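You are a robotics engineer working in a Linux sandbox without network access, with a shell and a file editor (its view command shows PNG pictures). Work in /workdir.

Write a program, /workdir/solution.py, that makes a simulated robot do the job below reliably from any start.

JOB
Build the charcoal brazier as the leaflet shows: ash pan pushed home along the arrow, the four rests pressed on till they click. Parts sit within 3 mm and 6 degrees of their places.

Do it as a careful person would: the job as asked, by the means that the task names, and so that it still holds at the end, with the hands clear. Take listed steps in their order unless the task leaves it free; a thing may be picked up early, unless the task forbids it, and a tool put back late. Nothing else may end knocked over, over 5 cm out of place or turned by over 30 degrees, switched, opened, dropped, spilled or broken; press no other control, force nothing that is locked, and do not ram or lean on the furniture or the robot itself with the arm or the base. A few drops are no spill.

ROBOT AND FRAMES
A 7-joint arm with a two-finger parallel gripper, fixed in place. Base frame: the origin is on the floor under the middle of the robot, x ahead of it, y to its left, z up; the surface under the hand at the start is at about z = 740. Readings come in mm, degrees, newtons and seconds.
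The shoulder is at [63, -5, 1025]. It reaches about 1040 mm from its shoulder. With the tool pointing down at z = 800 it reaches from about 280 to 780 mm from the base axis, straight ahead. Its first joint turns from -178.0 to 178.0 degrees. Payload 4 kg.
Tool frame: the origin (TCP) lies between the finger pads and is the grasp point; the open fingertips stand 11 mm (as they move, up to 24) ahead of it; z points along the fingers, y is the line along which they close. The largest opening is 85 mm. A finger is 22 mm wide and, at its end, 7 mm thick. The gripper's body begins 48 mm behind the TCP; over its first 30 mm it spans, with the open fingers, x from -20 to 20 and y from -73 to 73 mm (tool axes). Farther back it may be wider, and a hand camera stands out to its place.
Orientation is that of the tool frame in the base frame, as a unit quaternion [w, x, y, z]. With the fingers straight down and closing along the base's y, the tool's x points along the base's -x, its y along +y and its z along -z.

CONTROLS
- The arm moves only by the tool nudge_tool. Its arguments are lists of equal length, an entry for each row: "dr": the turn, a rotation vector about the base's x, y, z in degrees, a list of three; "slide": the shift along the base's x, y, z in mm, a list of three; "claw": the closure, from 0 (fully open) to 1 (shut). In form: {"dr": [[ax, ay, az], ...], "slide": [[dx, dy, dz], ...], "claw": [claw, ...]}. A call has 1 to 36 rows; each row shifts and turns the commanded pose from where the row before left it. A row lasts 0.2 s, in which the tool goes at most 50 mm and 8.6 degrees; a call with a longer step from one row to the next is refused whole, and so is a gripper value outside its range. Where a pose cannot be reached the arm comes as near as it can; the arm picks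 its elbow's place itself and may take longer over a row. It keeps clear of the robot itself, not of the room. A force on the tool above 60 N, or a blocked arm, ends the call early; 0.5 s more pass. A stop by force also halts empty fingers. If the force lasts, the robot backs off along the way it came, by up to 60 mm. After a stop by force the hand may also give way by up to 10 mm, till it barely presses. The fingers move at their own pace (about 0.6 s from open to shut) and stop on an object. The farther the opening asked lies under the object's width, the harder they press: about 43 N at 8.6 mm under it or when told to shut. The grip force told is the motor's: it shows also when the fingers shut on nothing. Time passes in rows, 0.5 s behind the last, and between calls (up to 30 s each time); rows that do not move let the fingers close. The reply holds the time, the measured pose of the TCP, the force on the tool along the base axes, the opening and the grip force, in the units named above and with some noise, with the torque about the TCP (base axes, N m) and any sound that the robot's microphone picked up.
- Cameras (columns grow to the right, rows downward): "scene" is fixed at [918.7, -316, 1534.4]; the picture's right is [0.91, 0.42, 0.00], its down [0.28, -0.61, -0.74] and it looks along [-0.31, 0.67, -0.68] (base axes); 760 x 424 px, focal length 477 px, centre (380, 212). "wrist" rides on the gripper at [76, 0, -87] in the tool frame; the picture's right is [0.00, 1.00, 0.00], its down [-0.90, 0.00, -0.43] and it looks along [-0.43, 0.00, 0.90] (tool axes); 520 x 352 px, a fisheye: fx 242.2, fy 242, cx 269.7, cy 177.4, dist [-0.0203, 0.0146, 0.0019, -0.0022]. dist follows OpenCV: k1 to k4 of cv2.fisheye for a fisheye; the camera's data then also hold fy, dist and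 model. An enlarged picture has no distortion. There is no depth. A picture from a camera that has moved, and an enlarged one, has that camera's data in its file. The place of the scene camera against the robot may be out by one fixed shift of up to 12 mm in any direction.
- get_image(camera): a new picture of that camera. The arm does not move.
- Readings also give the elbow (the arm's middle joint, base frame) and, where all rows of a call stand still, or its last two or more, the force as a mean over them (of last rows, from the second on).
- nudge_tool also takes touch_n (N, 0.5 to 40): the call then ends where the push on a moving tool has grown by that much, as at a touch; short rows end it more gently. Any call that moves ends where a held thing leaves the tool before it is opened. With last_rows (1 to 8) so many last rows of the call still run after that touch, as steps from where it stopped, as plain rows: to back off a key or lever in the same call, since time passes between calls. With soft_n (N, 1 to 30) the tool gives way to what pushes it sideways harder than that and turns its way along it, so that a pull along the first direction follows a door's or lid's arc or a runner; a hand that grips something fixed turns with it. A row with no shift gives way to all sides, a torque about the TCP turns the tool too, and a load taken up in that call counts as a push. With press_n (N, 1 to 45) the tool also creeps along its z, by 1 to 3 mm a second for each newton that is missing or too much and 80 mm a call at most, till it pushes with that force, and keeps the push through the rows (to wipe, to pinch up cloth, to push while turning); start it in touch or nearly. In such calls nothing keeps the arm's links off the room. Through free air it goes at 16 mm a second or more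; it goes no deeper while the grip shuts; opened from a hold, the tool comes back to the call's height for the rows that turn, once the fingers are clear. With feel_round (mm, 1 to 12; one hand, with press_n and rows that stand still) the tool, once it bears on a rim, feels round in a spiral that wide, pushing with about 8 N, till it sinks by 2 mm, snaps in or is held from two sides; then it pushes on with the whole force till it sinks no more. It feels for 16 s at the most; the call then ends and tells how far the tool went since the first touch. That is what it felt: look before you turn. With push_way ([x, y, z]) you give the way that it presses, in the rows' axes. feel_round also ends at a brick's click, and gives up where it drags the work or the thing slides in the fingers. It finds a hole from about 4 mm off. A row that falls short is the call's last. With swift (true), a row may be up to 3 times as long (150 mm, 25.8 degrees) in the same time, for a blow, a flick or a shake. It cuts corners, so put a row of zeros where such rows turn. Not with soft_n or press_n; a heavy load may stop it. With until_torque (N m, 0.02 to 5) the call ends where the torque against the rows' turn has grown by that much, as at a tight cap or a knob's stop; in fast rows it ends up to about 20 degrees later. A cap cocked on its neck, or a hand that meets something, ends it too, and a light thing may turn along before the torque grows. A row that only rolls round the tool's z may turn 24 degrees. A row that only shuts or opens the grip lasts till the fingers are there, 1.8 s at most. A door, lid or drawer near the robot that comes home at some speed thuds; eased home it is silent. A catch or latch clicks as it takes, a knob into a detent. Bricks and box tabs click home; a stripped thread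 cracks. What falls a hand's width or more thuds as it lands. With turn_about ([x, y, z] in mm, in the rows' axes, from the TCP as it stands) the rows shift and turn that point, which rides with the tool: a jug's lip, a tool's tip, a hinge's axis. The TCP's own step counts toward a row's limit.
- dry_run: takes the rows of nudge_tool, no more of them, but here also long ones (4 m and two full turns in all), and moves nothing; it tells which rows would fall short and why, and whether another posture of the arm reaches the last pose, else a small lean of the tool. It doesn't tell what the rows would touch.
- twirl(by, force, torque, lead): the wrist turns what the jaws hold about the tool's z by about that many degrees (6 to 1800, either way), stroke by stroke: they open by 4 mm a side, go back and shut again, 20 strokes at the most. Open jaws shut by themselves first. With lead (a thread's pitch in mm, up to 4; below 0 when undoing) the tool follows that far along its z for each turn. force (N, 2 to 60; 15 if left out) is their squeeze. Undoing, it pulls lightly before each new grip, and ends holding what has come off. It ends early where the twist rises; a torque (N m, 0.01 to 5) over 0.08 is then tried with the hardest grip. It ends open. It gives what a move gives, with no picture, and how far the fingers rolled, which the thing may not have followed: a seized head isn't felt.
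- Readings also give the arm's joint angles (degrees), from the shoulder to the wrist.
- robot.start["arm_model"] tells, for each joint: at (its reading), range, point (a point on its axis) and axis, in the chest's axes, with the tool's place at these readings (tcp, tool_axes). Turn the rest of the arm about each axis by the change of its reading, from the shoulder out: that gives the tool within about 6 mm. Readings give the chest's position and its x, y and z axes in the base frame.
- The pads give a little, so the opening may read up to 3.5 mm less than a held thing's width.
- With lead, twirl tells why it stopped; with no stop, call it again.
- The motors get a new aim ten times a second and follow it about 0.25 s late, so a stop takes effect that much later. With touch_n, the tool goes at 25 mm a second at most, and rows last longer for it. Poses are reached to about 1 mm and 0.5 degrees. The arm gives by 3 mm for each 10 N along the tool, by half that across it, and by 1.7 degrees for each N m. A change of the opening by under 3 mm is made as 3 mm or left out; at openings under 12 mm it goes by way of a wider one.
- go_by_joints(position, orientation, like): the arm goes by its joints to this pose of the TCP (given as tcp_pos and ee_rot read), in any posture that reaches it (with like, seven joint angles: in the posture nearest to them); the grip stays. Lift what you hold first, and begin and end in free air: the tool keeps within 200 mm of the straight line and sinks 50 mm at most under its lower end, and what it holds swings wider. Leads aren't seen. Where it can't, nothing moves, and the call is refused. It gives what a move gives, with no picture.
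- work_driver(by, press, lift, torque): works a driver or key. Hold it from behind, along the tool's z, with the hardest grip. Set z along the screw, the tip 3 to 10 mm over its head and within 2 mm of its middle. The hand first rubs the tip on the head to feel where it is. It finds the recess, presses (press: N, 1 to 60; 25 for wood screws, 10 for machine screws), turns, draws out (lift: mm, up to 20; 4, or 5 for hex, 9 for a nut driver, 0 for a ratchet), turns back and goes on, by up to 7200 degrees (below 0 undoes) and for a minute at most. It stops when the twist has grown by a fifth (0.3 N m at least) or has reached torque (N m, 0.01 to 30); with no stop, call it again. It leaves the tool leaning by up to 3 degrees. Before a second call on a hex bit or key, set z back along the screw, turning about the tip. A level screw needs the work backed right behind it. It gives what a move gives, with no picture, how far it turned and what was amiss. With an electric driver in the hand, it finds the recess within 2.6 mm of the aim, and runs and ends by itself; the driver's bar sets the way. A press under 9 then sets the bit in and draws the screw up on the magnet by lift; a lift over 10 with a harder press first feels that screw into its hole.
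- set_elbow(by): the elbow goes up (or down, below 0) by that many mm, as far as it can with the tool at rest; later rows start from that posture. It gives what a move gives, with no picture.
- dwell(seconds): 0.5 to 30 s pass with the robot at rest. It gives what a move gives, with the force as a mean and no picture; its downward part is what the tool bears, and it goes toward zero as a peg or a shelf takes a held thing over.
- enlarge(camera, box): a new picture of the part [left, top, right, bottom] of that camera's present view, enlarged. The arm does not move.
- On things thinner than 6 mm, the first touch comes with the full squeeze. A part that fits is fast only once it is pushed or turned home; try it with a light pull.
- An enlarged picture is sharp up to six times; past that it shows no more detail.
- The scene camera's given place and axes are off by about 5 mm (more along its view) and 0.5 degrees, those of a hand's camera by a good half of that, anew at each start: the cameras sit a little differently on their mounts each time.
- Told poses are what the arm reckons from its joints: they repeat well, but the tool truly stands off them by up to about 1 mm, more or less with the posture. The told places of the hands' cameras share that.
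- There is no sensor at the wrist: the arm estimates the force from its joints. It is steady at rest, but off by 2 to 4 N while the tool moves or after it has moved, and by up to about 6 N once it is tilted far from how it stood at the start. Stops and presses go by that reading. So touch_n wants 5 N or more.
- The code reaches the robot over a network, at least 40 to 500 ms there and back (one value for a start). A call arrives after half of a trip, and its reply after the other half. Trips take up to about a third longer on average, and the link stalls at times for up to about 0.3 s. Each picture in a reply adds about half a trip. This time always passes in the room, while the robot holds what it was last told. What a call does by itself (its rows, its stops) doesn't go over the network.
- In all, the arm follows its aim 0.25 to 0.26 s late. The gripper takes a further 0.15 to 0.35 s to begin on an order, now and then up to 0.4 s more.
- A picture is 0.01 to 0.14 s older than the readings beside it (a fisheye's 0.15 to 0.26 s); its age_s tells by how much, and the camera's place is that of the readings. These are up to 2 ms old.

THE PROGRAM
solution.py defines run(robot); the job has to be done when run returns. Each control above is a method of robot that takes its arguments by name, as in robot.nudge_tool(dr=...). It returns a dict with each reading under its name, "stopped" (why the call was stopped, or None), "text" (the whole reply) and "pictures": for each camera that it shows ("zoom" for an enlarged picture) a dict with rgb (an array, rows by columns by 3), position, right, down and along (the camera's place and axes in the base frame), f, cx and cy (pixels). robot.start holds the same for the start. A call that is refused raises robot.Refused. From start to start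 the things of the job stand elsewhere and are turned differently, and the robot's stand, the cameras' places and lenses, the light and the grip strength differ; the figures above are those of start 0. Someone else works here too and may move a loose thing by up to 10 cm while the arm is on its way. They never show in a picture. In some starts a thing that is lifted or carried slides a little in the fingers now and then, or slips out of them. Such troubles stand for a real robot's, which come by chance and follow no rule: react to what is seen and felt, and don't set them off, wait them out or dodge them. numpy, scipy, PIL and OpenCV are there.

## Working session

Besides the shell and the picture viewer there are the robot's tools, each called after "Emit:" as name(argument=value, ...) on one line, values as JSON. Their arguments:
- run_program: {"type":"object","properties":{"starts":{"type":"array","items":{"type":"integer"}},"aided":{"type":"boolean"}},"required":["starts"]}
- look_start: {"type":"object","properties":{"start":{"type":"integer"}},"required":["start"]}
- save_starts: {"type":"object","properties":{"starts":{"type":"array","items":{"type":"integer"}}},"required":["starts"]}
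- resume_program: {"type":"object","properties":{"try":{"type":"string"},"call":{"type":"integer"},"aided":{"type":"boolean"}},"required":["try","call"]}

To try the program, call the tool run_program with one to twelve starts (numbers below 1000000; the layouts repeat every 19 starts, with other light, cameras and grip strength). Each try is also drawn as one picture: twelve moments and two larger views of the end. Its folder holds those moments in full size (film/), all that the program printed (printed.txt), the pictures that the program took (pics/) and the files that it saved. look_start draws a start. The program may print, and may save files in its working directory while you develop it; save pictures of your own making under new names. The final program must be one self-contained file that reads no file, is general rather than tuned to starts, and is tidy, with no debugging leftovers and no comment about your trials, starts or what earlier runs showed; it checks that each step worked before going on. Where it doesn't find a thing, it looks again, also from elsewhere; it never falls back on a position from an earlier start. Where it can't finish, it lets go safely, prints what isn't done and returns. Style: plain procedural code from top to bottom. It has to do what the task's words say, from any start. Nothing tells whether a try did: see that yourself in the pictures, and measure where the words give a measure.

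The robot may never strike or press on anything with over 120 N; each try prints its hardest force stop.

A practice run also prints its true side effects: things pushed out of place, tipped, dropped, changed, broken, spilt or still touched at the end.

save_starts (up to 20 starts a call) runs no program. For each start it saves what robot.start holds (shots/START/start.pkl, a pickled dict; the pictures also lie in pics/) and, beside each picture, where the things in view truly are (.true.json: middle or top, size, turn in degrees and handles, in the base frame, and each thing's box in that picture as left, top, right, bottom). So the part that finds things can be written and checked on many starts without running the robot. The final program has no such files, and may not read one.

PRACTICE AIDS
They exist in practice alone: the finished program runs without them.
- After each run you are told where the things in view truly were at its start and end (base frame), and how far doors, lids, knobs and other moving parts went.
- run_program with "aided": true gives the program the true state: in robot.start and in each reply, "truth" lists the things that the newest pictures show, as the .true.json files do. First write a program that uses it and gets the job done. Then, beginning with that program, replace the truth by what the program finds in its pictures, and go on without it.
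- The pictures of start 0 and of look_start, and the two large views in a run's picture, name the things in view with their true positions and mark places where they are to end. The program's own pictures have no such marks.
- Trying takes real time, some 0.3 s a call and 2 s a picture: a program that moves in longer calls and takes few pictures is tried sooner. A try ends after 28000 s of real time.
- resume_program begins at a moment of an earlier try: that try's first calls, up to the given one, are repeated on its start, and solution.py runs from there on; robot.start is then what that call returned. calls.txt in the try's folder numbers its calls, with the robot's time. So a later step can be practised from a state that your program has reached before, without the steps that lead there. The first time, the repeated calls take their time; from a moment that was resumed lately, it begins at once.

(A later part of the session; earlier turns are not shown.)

```bash
cd /workdir; cat dev/p5_look.py
```

```text
# ---------------------------------------------------------------- knowing where the things are
# A thing is "fixed", "racked" (a panel in the rack), "loose" (level on the table), "astray" (lying anyhow) or "built".
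# While it has to be looked for again, its "lost" is the pose near which it should be.

def add_thing(kind, T, state):
    S.things.append(Thing(kind=kind, pose=T, state=state, site=None, stuck=False, lost=None, upset=False,
                          tries=0, searches=0))
    return S.things[-1]


def blinds(*left_out):
    held = [(SHAPES[S.held.kind], S.tool @ S.grip)] if S.held else []
    return held + [(SHAPES[t.kind], t.pose) for t in others(*left_out)]


def built():
    return [t for t in S.things if t.state == "built"]


def brazier():
    """The frame and all that is built on it, as one shape."""
    m = shape()
    add_shape(m, SHAPES["frame"], np.eye(4))
    for part in built():
        add_shape(m, SHAPES[part.kind], part.site)
    m.paints = [] if len(built()) > 4 else SHAPES["frame"].paints
    return m


def share_in_view(points, tool, covers):
    """The share of the points that the camera sees from a tool pose, past some shapes."""
    uv, eye = fisheye(points, tool), put(tool, S.mount[:3, 3])
    seen = (uv > (60, 0)).all(1) & (uv < np.array(S.lens["rgb"].shape[1::-1]) - (60, 0)).all(1)
    for m, T in [(finger_shape(round(S.gap)), tool), *covers]:
        seen[seen] = ~hidden(points[seen], eye, m, T)
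    return seen.mean()


def look_from_above(p, radius, height, twist=None, aside=(0, 0, 0)):
    """A picture of the table round p, from over it or over a point aside of it, with the fingers out of the way."""
    az = bearing(p - SHOULDER)
    twist = np.clip(S.reply["joint angles"][6], -110, 110) if twist is None else twist
    for back in [*sorted(range(-200, 700, 20), key=abs), 0]:
        d = aside - back * heading(az)
        slant = np.degrees(np.arctan2(np.linalg.norm(d), height)) * unit(np.cross((0, 0, 1), d))
        T = pose(turn=slant) @ tool_at((0, 0, 0), az + twist, 10)
        T = shifted(T, (*p[:2], TABLE + height) + d - put(T, S.mount[:3, 3]))
        if stretch(T) < REACH - 10:
            break
    travel(tucked(overhead(T)))
    return picture(np.vstack([circle((*p[:2], z), radius) for z in (TABLE, max(TABLE, p[2]) + 60)]))


def survey(twist, shift=0):
    """Pictures of all of the table that the arm can reach."""
    azimuths = sorted(np.arange(-48, 81, 32) + shift, reverse=bool(polar(S.tool)[0] > 16))
    return [look_from_above(SHOULDER + 590 * heading(az), 380, 500, twist) for az in azimuths]


def find(kind, views, top, known, m=None, guess=None):
    """Where a kind of thing shows best in a top view, apart from the known things, and the share of its edges that do.

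    The share is 0 if the thing doesn't show. At a guess that the search doesn't bear out, it has to show more clearly.
    """
    m, least = m or SHAPES[kind], LEAST_SCORE[kind]
    covers = [(SHAPES[t.kind], t.pose) for t in known]
    level = [(SHAPES[t.kind], t.pose) for t in known if t.state != "astray"]
    peaks = [(score, T) for score, T in search(kind, m, top) if score > least
             and not any(hidden(put(T, [(0, 0, -1)]), put(T, (0, 0, 2000)), *other)[0] for other in level)][:4]
    starts = [(score, T @ P) for score, T in peaks if score > peaks[0][0] - 0.3 for P in MIX_UPS.get(kind, [np.eye(4)])]
    if guess is not None:
        starts.append((max([least] + [score for score, T in peaks if apart(T, guess)[0] < 20]), guess))
    results = [(0, 0, None)]
    for score, start in starts:
        turn = {"rest": 0, "toppled rest": 9}.get(kind, 3)
        T, share = fit(m, start, views, (2.5, 2.5, 0, 0, 0, turn), blinds=covers)
        results.append((score + 2 * share, share * (share > LEAST_SHARE[kind] + 0.25 * (score == least)), T))
    _, share, T = max(results, key=lambda result: result[0])
    return T, share


def calibrate(frame_pose):
    """Finds how the camera really sits on the hand, from three looks at the frame. Gives the frame's pose."""
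    side = np.sign(S.reply["joint angles"][6]) or 1
    views = [look_from_above(frame_pose[:3, 3], 140, height, twist * side)
             for twist, height in ((115, 300), (0, 350), (-115, 300))]
    m = SHAPES["frame"]
    for _, T in search("frame", m, top_view(views, frame_pose[:2, 3], 270))[:2]:
        S.mount = mount_of(S.lens, S.home)
        T, _ = fit(m, T, views, (3, 3, 0, 0, 0, 2), trim=(3.5, 3.5, 3.5, 0.3, 0.3, 0.3))
        T, share = fit(m, T, views, (1, 1, 0, 0, 0, 0.5), trim=(1, 1, 1, 0.2, 0.2, 0.2))
        if share > 0.55:
            return T
    S.mount = mount_of(S.lens, S.home)
    raise Trouble("the looks at the frame don't agree")


def add_panels(rack, views):
    """Adds the rack's four panels, of which the reddest is the front."""
    S.rack, redness = rack, []
    for slot in SLOTS:
        points = put(rack.pose @ slot, box(range(-60, 61, 10), (0,), (70, 82)))
        redness.append(sum(sample(view.colours["red"] + 1, project(view, points[None])[0]).sum() for view in views))
    for k, slot in enumerate(SLOTS):
        add_thing("front" if k == np.argmax(redness) else "wall", rack.pose @ slot, "racked").site = slot


def take_stock():
    """Looks over the table till the frame and all the other things are found."""
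    side = np.sign(S.reply["joint angles"][6]) or 1
    missing = ["bowl", "griddle", "pan", "rack", "grate", "rest", "rest", "rest", "rest", "leaflet"]
    for twist, shift in ((90 * side, 0), (-90 * side, 16), (0, -16)):
        straighten()
        views = survey(twist, shift)
        if not S.frame:
            T, share = find("frame", views, top_view(views, *WHOLE_TABLE), [])
            try:
                S.frame = share and add_thing("frame", calibrate(T), "loose")
            except Trouble:
                continue
        top = top_view(views, *WHOLE_TABLE)
        for kind in missing[:] if S.frame else []:
            T, share = find(kind, views, top, S.things, rack_shape(True) if kind == "rack" else None)
            if share:
                missing.remove(kind)
                add_thing(kind, T, "fixed" if kind in ("rack", "leaflet") else "loose")
                if kind == "rack":
                    add_panels(S.things[-1], views)
        if S.frame and set(missing) <= {"leaflet"}:
            S.edge = find_edge(views)
            S.table = table_area()
            return
    raise Trouble("not found: " + ", ".join(missing if S.frame else ["frame"]))


def find_edge(views):
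    """The table's near edge: the clearest line, square with the rack, between the rack and the robot."""
    middle = flat(*np.mean([t.pose[:2, 3] for t in S.things], 0), TABLE, yaw_of(S.rack.pose))
    axes = min((middle @ R for R in QUARTERS), key=lambda A: put(inv(A), SHOULDER)[1])
    rack = put(inv(axes) @ S.rack.pose, SHAPES["rack"].bounds)[:, 1].min()
    results = [fit(EDGE, axes @ flat(0, y, 0), views, (0, 3, 0, 0, 0, 0.3), blinds=blinds())
               for y in np.arange(rack - 10, put(inv(axes), SHOULDER)[1] + 120, -10)]
    return max(results, key=lambda result: result[1])[0]


def table_area():
    """A rectangle that is safely on the table: square with its edge, and round all the things."""
    feet = np.vstack([footprint(t.kind, t.pose) for t in S.things])
    return feet.min(0), feet.max(0)


def footprint(kind, T):
    """The points at which a thing touches the table, in the axes of the table's edge."""
    skin = put(T, SHAPES[kind].skin)
    return put(inv(S.edge), skin[skin[:, 2] < TABLE + 1])[:, :2]


def set_pose(thing, T):
    """Notes a thing's pose; the parts put on the frame and the panels in the rack go with it."""
    change, thing.pose = T @ inv(thing.pose), T
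    for t in S.things:
        on_frame = t.state == "built" or (t.state == "astray" and not t.upset)
        if (thing is S.frame and on_frame) or (thing is S.rack and t.state == "racked"):
            t.pose = change @ t.pose


def whole(thing):
    """A thing's shape, and the things that it is made of."""
    return (brazier(), [thing, *built()]) if thing is S.frame else (SHAPES[thing.kind], [thing])


def confirm(thing, *views):
    """Corrects a thing's pose by pictures. Tells whether it is still about there."""
    thing = S.rack if thing.state == "racked" else thing
    m, members = whole(thing)
    spread = (2, 2, 2, 2, 2, 2) if thing.state == "astray" else (3, 3, 0, 0, 0, 2 * bool(PERIOD[thing.kind]))
    T, share = fit(m, thing.pose, views, spread, blinds=blinds(*members))
    if share > LEAST_SHARE[thing.kind] + 0.1:
        set_pose(thing, T)
    return share > LEAST_SHARE[thing.kind] + 0.1


def spot(thing, views, area):
    """Searches pictures for a thing on the table; a rest that was upset may have toppled. Tells whether it was found."""
    m, members = whole(thing)
    top = top_view(views, *area)
    forms = {kind: SHAPES[kind] for kind in RESTS} if thing.kind in RESTS and thing.upset else {thing.kind: m}
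    results = [(*find(kind, views, top, others(*members), m, thing.pose), kind) for kind, m in forms.items()]
    loyalty = 1.25 if len(views) == 1 else 1    # one picture has to be clear about it before a rest changes its form
    T, share, kind = max(results, key=lambda result: result[1] * (loyalty if result[2] == thing.kind else 1))
    if share:
        thing.kind, thing.state = kind, "loose"
        set_pose(thing, flat(*T[:3, 3], yaw_of(thing.pose) + wrap(yaw_of(T) - yaw_of(thing.pose), PERIOD[kind] or 1e-6)))
    return share > 0


def surroundings(thing, radius):
    return thing.pose[:2, 3], radius + 40 + np.linalg.norm(SHAPES[thing.kind].bounds[:, :2], axis=1).max()


def refind(thing, *views):
    """Measures a thing in pictures, or else searches them for it. Tells whether it shows."""
    return confirm(thing, *views) or spot(thing, views, surroundings(thing, 110))


def seek(thing):
    """Looks for a thing that is not where it was: near there from two sides, then all over the table."""
    for twist in (None, -100 * (np.sign(S.reply["joint angles"][6]) or 1)):
        if spot(thing, [look_from_above(thing.pose[:3, 3], 240, 420, twist)], surroundings(thing, 170)):
            return
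    if not spot(thing, survey(90, 8), WHOLE_TABLE):
        raise Trouble(f"the {thing.kind} is not to be found")


def review(p, *needed):
    """Looks at the table round p, and brings what is known of the loose things there up to date."""
    view = look_from_above(p, 230, 380)
    lost = []
    for t in others():
        if t.state == "loose" and np.linalg.norm((t.pose[:3, 3] - p)[:2]) < 260:
            shown = share_in_view(put(t.pose, SHAPES[t.kind].points[::5]), S.tool, blinds(*whole(t)[1]))
            if (shown > 0.75 or t in needed) and not confirm(t, view):
                lost.append(t)
    for t in lost:
        if not spot(t, [view], surroundings(t, 130)):
            seek(t)


def look_round(p, radius, height, first):
    """Three pictures of the table round p from different sides."""
    az = bearing(p - SHOULDER) + first
    return [look_from_above(p, radius, height, aside=140 * heading(az + a)) for a in (0, 120, 240)]


def find_fallen(thing):
    """Looks for a part that may have fallen, first from afar and then from close by, and notes how it lies."""
    kind = "rest" if thing.kind in RESTS else thing.kind
    m = FACES.get(kind) or SHAPES[kind]
    attitudes = [np.eye(4)] + [ON_ITS_FACE] * (kind in ("rest", *FACES)) + [ON_ITS_SIDE] * (kind in FACES)
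    guesses = [thing.pose, thing.lost] + [S.frame.pose @ site for name, site in STEPS if name == kind]
    if kind in FACES:
        guesses += [S.rack.pose @ slot @ flat(x, 0, 0) for slot in SLOTS for x in range(-48, 49, 16)]
    thing.searches += 1
    p = put(thing.lost, m.middle)
    views = look_round(np.r_[p[:2], TABLE], 230, 380, 60 + 40 * thing.searches)
    frame_hidden = np.linalg.norm((p - S.frame.pose[:3, 3])[:2]) < 260 and not refind(S.frame, *views)
    for t in others(thing):
        t.upset = t.upset or np.linalg.norm((p - t.pose[:3, 3])[:2]) < 200
    thing.upset, was, below = True, thing.pose, flat(*p[:2], TABLE, yaw_of(thing.lost))
    thing.pose = below
    if kind == "rest" and thing.searches % 2 and spot(thing, views, surroundings(thing, 170)):
        T = thing.pose if thing.kind == kind else thing.pose @ ON_ITS_SIDE
    else:
        T = locate(m, attitudes, p, 55 if thing.searches % 2 else 100, views, blinds(thing), guesses)
    thing.kind, thing.pose = kind, T
    close = look_round(put(T, m.middle), 25 + m.high[0] * 1.3, 280, 40 * thing.searches)
    T = locate(m, attitudes, put(T, m.middle), 10, close + views * (kind != "rest"), blinds(thing), [T, *guesses])
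    T, share = fit(m, T, close, (1, 1, 1, 1, 1, 1), blinds=blinds(thing))
    thing.pose = was
    if share > 0.5:
        settle(thing, T)
        if frame_hidden:
            refind(S.frame, *views, *close)
        review(put(T, m.middle))
    elif kind in FACES:
        raise Trouble(f"the {kind} is not to be found")
    else:
        thing.pose = below
        if not spot(thing, views + close, surroundings(thing, 170)):
            seek(thing)
    thing.lost, thing.searches = None, 0


def settle(thing, T):
    """Notes a fallen part's pose; of those that look the same, the one that stands most upright."""
    if thing.kind in FACES:
        T = T @ UPSIDE_DOWN if thing.kind == "wall" and T[2, 2] < 0 else T
        T = T @ flat(0, 0, 0, 180) if T[2, 1] < 0 else T
        if thing.state == "racked" and np.linalg.norm((T - thing.pose)[:3, 3]) < 4 and tilt_of(T) < 5:
            return
    elif thing.kind == "rest" and tilt_of(T) > 40:
        thing.kind, T = "toppled rest", T @ flat(0, 0, 0, bearing(-T[2, :2])) @ inv(ON_ITS_SIDE)
    air = put(T, SHAPES[thing.kind].skin)[:, 2].min() - TABLE
    T = raised(T, -air) if air < 4 else T
    level = thing.kind not in FACES and air < 4 and tilt_of(T) < (12 if thing.kind in RESTS else 3)
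    thing.pose, thing.state = (laid_flat(thing.kind, T), "loose") if level else (T, "astray")


def laid_flat(kind, T):
    """The pose in which a part would lie on the table, straight below a pose."""
    attitude = ON_ITS_FACE if kind in FACES else np.eye(4)
    low = flat(0, 0, TABLE, yaw_of(T @ inv(attitude))) @ attitude
    return shifted(low, (put(T, SHAPES[kind].middle) - put(low, SHAPES[kind].middle)) * (1, 1, 0))
```

```bash
cd /workdir; cat dev/p7_job.py
```

```text
# ---------------------------------------------------------------- taking, holding and letting go

def grasp(thing, grip):
    """Closes the fingers on a thing. Tells whether it has: it may have been moved since it was seen."""
    S.last_grip, kind, before = grip, thing.kind, thing.pose
    jaws(grip.opening)
    travel(thing.pose @ flat(0, 0, 50) @ grip.pose)
    view = picture(put(thing.pose, 1.3 * SHAPES["rack" if thing.state == "racked" else kind].bounds))
    if thing.state == "loose" and not spot(thing, [view], surroundings(thing, 30)):
        thing.upset = True
        seek(thing)
        return False
    if thing.state != "loose" and not confirm(thing, view):
        thing.lost = thing.pose if thing.state == "astray" else None
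        raise Trouble(f"the {kind} is not where it was left")
    distance, angle = apart(before, thing.pose)
    if distance > 10 or angle > 8 or thing.kind != kind:
        return False
    aim(thing.pose @ flat(0, 0, 40) @ grip.pose)
    if feel(thing.pose @ grip.pose) > 3:
        raise Trouble(f"the fingers met something beside the {kind}")
    close_on(thing, grip)
    return True


def close_on(thing, grip):
    jaws(0)
    if not grip.width - min(3.5, 0.6 * grip.width) < S.gap < grip.width + 3:
        raise Trouble(f"the fingers have not closed on the {thing.kind}")
    S.held, S.width, S.clicked, thing.lost = thing, S.gap, False, None
    S.grip = S.taken = inv(grip.pose)


def gauge(view=None):
    """Measures how the held part sits in the fingers. A panel is seen edge on, so its pitch and height hardly show."""
    m, T = SHAPES[S.held.kind], S.tool @ S.taken
    view = view or picture(put(T, m.bounds))
    pitch = 0.15 if S.held.kind in FACES else 1
    slight, far = (1.5, 0.7, 1.5, 1, 2 * pitch, 1), (5, 1, 6, 3, 9 * pitch ** 2, 3)
    results = [fit(m, T, [view], spread, axes=S.tool) for spread in (slight, far)]
    slid = results[1][1] > results[0][1] + 0.1
    T, share = results[slid]
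    if share < (0.35 if pitch < 1 else 0.5):
        raise Trouble(f"the {S.held.kind} has slid too far in the fingers")
    S.grip = inv(S.tool) @ T
    S.taken = S.grip if slid else S.taken


def let_go():
    """Opens the fingers and takes them up and off what they held."""
    S.held = None
    jaws(S.last_grip.opening)
    move([tucked(raised(S.tool, 55))], 80)


def set_down(goal):
    """Lowers the held thing to a pose on the table, and lets go of it where it comes to stand."""
    thing, end = S.held, goal @ inv(S.grip)
    hop(raised(end, 30))
    short = feel(raised(end, -1))
    if thing.kind == "toppled rest" and tilt_of(goal) > 80:
        thing.kind, goal = "rest", goal @ ON_ITS_SIDE
    level = abs(goal[2, 3] - TABLE) + tilt_of(goal) < 0.5
    thing.state, thing.lost = ("loose", None) if level and short < 14 else ("astray", goal)
    set_pose(thing, goal)
    let_go()


def put_in_rack(goal):
    """Stands the held panel in its slot of the rack."""
    panel, stand = S.held, inv(S.rack.pose) @ goal
    travel(overhead(goal @ inv(S.grip)))
    view = picture(put(S.rack.pose, SHAPES["rack"].bounds))
    confirm(S.rack, view)
    gauge()
    for aside in (0, 1.3, -1.3, 2.6, -2.6, 3.9, -3.9):
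        end = S.rack.pose @ stand @ flat(0, aside, 0) @ inv(S.grip)
        move([raised(end, 35)], 60)
        if feel(raised(end, -1)) < 14:
            panel.state, panel.pose = "racked", S.rack.pose @ stand
            return let_go()
    raise Trouble(f"the {panel.kind} does not go into the rack")


def carry(thing, plan):
    """Lifts a thing to another place on the table, or a panel into the rack."""
    if grasp(thing, plan.grip):
        move([raised(S.tool, 30)], 60)
        gauge()
        (put_in_rack if thing.kind in FACES else set_down)(plan.way[0])


def slide(thing, plan):
    """Grips a thing that is too heavy or too far away to be lifted, and slides it over the table."""
    if not grasp(thing, plan.grip):
        return
    for P in plan.way[::-1]:
        stopped = follow([P @ plan.grip.pose], 25, touch_n=28)
        if stopped or S.gap > S.width + 2.5:    # it has begun to twist out of the fingers
            break
    set_pose(thing, flat(*(S.tool @ S.grip)[:2, 3], TABLE, yaw_of(S.tool @ S.grip)))
    let_go()
    seek(thing)
    if stopped:
        raise Trouble(f"the {thing.kind} does not slide")


def drag(thing, plan):
    """Presses the shut fingers on a fallen part and drags it along."""
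    jaws(0)
    travel(raised(plan.tool, 25))
    feel(raised(plan.tool, -25), 10)
    press(12)
    way = plan.shift * min(1, 190 / np.linalg.norm(plan.shift))
    thing.lost = shifted(plan.goal, way - plan.shift)
    follow([shifted(S.tool, way)], 35, press_n=12, push_way=[0, 0, -1])
    move([raised(S.tool, 40)], 20)


def scoop(panel, plan):
    """Gets a finger under an edge of a lying panel, raises that edge, grips it and stands the panel in the rack."""
    S.last_grip, before = plan.grip, panel.pose
    jaws(plan.grip.opening)
    if not confirm(panel, look_from_above(put(before, SHAPES[panel.kind].middle), 110, 300)) or apart(before, panel.pose)[0] > 5:
        panel.lost = panel.pose
        return
    _, outside, entry, *way = plan.path
    travel(outside)
    aim(outside)
    panel.lost = panel.pose
    if feel(entry, 10) > 3:
        raise Trouble(f"the finger does not get under the {panel.kind}")
    move(way, 30)
    close_on(panel, plan.grip)
    put_in_rack(plan.way[0])


def shift(thing, plan):
    """Moves a thing as planned, once the plan's way is free."""
    if plan.blockers:
        make_room(plan, plan.way[0] if thing is S.frame else S.frame.pose)
    else:
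        plan.act(thing, plan)


def make_room(plan, frame):
    """Sets aside a thing that is in the way of a plan, to where it won't be in the pan's way into the frame either."""
    thing = plan.blockers[0]
    sweep = plan.sweep + [(SHAPES["pan"], [frame @ P for P in PAN_WAY])] * (thing.kind != "pan")
    review(thing.pose[:3, 3], thing)
    aside = plan_elsewhere(thing, sweep=sweep)
    if aside.blockers:
        thing.stuck = True
        raise Trouble(f"the {thing.kind} can't be set aside")
    aside.act(thing, aside)


# ---------------------------------------------------------------- putting parts on the frame

def lookout(top):
    """A tool pose near top from which the brazier shows well past the held part."""
    m = brazier()
    points = put(S.frame.pose, m.points[::4])
    options = []
    for d in [np.zeros(3)] + [r * heading(a) for r in (90, 170) for a in range(0, 360, 45)]:
        T = tucked(shifted(top, d))
        shown = share_in_view(points, T, [(m, S.frame.pose), (SHAPES[S.held.kind], T @ S.grip)])
        options.append((min(shown, 0.25) - np.linalg.norm(d) / 2500, T))
    return max(options, key=lambda option: option[0])[1]


def measure_frame(place):
    """Brings the held part near a place on the frame, and measures where the frame stands."""
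    for _ in range(4):
        travel(lookout(overhead(S.frame.pose @ place @ inv(S.grip))))
        view = picture(put(S.frame.pose, brazier().bounds))
        if confirm(S.frame, view):
            return
        if not spot(S.frame, [view], surroundings(S.frame, 110)):
            seek(S.frame)
    raise Trouble("the frame can't be made out")


def line_up(place):
    """Brings the held part over a place on the frame, measuring both. Gives the tool's pose with the part there."""
    measure_frame(place)
    travel(overhead(S.frame.pose @ place @ inv(S.grip)))
    gauge()
    goal = S.frame.pose @ place @ inv(S.grip)
    entry = raised(goal, max(25, 136 - place[2, 3]))
    if strain([entry, goal]) == np.inf or in_the_way(hand_shape(round(S.gap)), [entry, goal], others(), 0):
        raise Trouble(f"the {S.held.kind} sits badly in the fingers")
    aim(entry)
    return goal


def lower_in(site):
    """Lowers a panel, the bowl, the grate or the griddle into its place. Tells whether it went all the way."""
    goal = line_up(site)
    if S.held.kind == "grate" and feel(raised(goal, 18)) < 3:   # nothing centres it, so it is measured again close up
        view = picture(put(S.frame.pose @ flat(0, 0, 60), SHAPES["bowl"].bounds))
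        gauge(view)
        confirm(S.frame, view)
        goal = S.frame.pose @ site @ inv(S.grip)
        aim(raised(goal, 18))
    return feel(raised(goal, -3)) < (22 if S.held.kind in FACES else 7)


def find_pin(site):
    """Measures the held rest and its pin in one picture. Gives the tool's pose with the rest on the pin."""
    goal = S.frame.pose @ site @ inv(S.grip)
    travel(tucked(overhead(shifted(goal, -30 * heading(bearing(goal[:3, 0]))))))
    pin = raised(S.frame.pose @ site, -site[2, 3])
    view = picture(np.vstack([put(S.tool @ S.grip, SHAPES["rest"].bounds), put(pin, 1.05 * PIN.bounds)]))
    gauge(view)
    steps = np.arange(-3, 4, 1.5)
    results = [fit(PIN, shifted(pin, d), [view], (0.7, 0.7, 0, 0, 0, 0), blinds=[(SHAPES["rest"], S.tool @ S.grip)])
               for d in box(steps, steps, (0,))]
    seen, share = max(results, key=lambda result: result[1] - 0.03 * apart(pin, result[0])[0])
    return raised(seen if share > 0.5 else pin, site[2, 3]) @ inv(S.grip)


def press_on(site):
    """Sets a rest on its pin and presses it. Tells whether it is on the pin."""
    measure_frame(site)
    goal = find_pin(site)
    aim(raised(goal, 30))
    if 7 < feel(goal) < 19:     # it stands on the pin's tip
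        press(30, feel_round=4)
    if way_left(goal)[2] > -7 and not S.clicked:
        press(34)
    return way_left(goal)[2] > -7


def push_down(rest):
    """Presses on the top of a rest that has slid in the fingers instead of clicking."""
    jaws(0)
    on_top = shifted(S.tool, put(rest.pose, (0, 0, 31)) - put(S.tool, (0, 0, fingertip(0))))
    aim(raised(on_top, 14))
    if feel(raised(on_top, -1)) < 9:
        press(45)
    move([raised(S.tool, 30)], 80)


def slide_in(site):
    """Slides the pan through the front till the fingers are near it. Tells whether it got so far."""
    if feel(line_up(PAN_WAY[0])) > 3:
        raise Trouble("something is in the pan's way")
    gauge()
    first, last = (S.frame.pose @ P @ inv(S.grip) for P in (PAN_WAY[0], PAN_WAY[-1]))
    aim(first)
    if feel(last, 9) > 4:
        move([first], 60)
        return False
    feel(raised(last, -4))
    return True


def push_home(pan, site):
    """Pushes the pan by its knob along the arrow."""
    push = next((P for P in PUSHES if push_fits(P, S.frame.pose, others(pan))), None)
    if push is None:
        raise Trouble("the pan's knob can't be reached")
    out = (inv(S.frame.pose) @ pan.pose)[1, 3] - site[1, 3]
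    start, end = (S.frame.pose @ site @ flat(0, y, 0) @ push for y in (out - 9, 3))
    jaws(0)
    travel(raised(start, 40))
    if feel(start) > 3:
        raise Trouble("something is behind the pan's knob")
    feel(end, 10)
    move([S.tool @ inv(push) @ flat(0, -12, 0) @ push], 40)
    pan.pose = S.frame.pose @ site


def sits(part, site):
    """Looks at a part that was put on the frame, and tells whether it is at its site."""
    across = (S.frame.pose @ site)[:3, 1] * (part.kind in FACES)    # a panel's height shows only from the side
    aside = -150 * across * np.sign(across @ (part.pose[:3, 3] - SHOULDER))
    for _ in range(3):
        middle = put(S.frame.pose, (0, -95, 0) if part.kind == "pan" else 0.5 * site[:3, 3])
        view = look_from_above(middle, 150, 330, aside=aside)
        if confirm(S.frame, view):
            break
        seek(S.frame)
    spread = (2, 2, 1.5, 1, 1, 2 * bool(PERIOD[part.kind]))
    T, share = fit(SHAPES[part.kind], part.pose, [view], spread, blinds=blinds(part))
    if share > 0.35:
        part.pose = T
    distance, angle = apart(S.frame.pose @ site, T)
    return share > 0.35 and distance < {"grate": 2, "pan": 2.6}.get(part.kind, 4) + 0.4 * part.tries and angle < 5


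def fetch(kind, site):
    """Takes the handiest part of a kind. Gives its site, or None if something else had to be done first."""
    sites = alike(kind, site)
    ways = [way_to(kind, s, S.frame.pose) for s in sites]

    def effort(part, T):
        plan = best_plan(part, T, ways)
        return plan.cost if plan else np.inf

    def handy(T):
        plan = best_plan(part, shifted(T, 10 * heading(bearing(T[:3, 3] - SHOULDER))), ways)
        return plan and not plan.blockers

    def takeable(T):
        return effort(part, T) < np.inf or (kind == "wall" and effort(part, T @ UPSIDE_DOWN) < np.inf)

    parts = [t for t in S.things if t.kind == kind and t.state != "built"]
    for t in parts:
        if kind == "wall" and t.upset and effort(t, t.pose @ UPSIDE_DOWN) < effort(t, t.pose):
            t.pose = t.pose @ UPSIDE_DOWN
    part = min(parts, key=lambda t: min(effort(t, t.pose), 1000) - 100 * (t.state == "astray"))
    if kind == "pan":
        review(put(S.frame.pose, PAN_WAY[0][:3, 3]))
    if part.state == "loose":
        review(part.pose[:3, 3], part)
    if part.kind != kind:
        return None
    plan = best_plan(part, part.pose, ways)
    if not plan and part.state == "racked":
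        raise Trouble(f"the {kind} can't be brought to the frame")
    if not plan:
        shift(part, plan_rerack(part, takeable) if kind in FACES else plan_elsewhere(part, handy))
    elif plan.blockers:
        make_room(plan, S.frame.pose)
    elif grasp(part, plan.grip):
        move([raised(S.tool, 30)], 60)
        gauge()
        return next(s for s, way in zip(sites, ways) if way is plan.way)
    return None


def landed(kind, site):
    """A part that has fallen into its site, or a pan that only needs pushing; and that site, turned as the part is."""
    for part, turned in product(S.things, alike(kind, site)):
        if (part.kind, part.state) == (kind, "astray") and (part.upset or kind == "pan"):
            off = inv(S.frame.pose @ turned) @ part.pose
            off[1, 3] -= np.clip(off[1, 3], -75, 0) * (kind == "pan")
            if np.linalg.norm(off[:3, 3]) < 7 and np.linalg.norm(turn_of(off)) < (18 if kind == "rest" else 6):
                return part, turned
    return None, site


def install(kind, site):
    """One attempt at a step of the leaflet, or at what has to come first. Tells whether the step is done."""
    straighten()
    for thing in S.things:
        if thing.lost is not None:
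            find_fallen(thing)
    if not built() and not workable(S.frame.pose):
        review(S.frame.pose[:3, 3], S.frame)
        shift(S.frame, plan_frame())
        return False
    rest = next((t for t in S.things if t.kind == "toppled rest"), None)
    if rest and kind == "rest":
        shift(rest, plan_righting(rest, rest.pose) or plan_elsewhere(rest, lambda T: plan_righting(rest, T)))
        return False
    S.clicked = False
    part, site = landed(kind, site)
    if not part:
        site = fetch(kind, site)
        if site is None:
            return False
        seat = {"pan": slide_in, "rest": press_on}.get(kind, lower_in)
        if not any(seat(site) for _ in range(3)):
            raise Trouble(f"the {kind} does not go into its place")
        part = S.held
        part.pose, part.state = S.tool @ S.grip if kind == "pan" else S.frame.pose @ site, "astray"
        let_go()
    if kind == "pan":
        push_home(part, site)
    if kind == "rest" and not S.clicked:
        push_down(part)
    if (kind == "rest" and S.clicked) or sits(part, site):
        part.state, part.site, part.pose = "built", site, S.frame.pose @ site
    part.tries, part.upset = part.tries + 1, False
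    return part.state == "built"


def recover():
    """Puts back what is held, and takes the open hand up."""
    if S.held and S.held.kind in FACES:
        put_in_rack(min(stands(S.held), key=lambda T: strain([T @ inv(S.grip)]) + 9 * (T @ inv(S.grip))[2, 2]))
    elif S.held:
        set_down(S.held.pose if S.held.state == "loose" else free_place())
    elif S.last_grip and S.gap < S.last_grip.opening - 4:
        jaws(S.last_grip.opening)
    rise()


def persist(kind, site):
    """Repeats a step of the leaflet till it is done, recovering from trouble on the way."""
    troubles = []
    for _ in range(30):
        try:
            if troubles and troubles[-1]:
                recover()
            if install(kind, site):
                return
            troubles.append(None)
        except (Trouble, S.robot.Refused) as trouble:
            print("Trying again:", trouble)
            troubles.append(trouble)
            if S.last_grip:
                S.last_grip.cost += 0.5     # another grip may do better
            if sum(map(bool, troubles)) == 10:
                raise
    raise Trouble("it did not work out")


def run(robot):
    S.robot, S.claw, S.last_grip, S.clicked = robot, 1.0, None, False
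    S.things, S.frame, S.rack, S.held = [], None, None, None
    note(robot.start)
    S.lens = robot.start["pictures"]["wrist"]
    S.home, S.mount = S.tool, mount_of(S.lens, S.tool)
    try:
        take_stock()
        for kind, site in STEPS:
            persist(kind, site)
        print("The brazier is built.")
    except (Trouble, robot.Refused) as trouble:
        print(f"Stopped: {trouble}. Not done:", ", ".join(kind for kind, _ in STEPS[len(built()):]))
    try:
        recover()
    except (Trouble, robot.Refused) as trouble:
        print("The hand could not be taken clear:", trouble)
```

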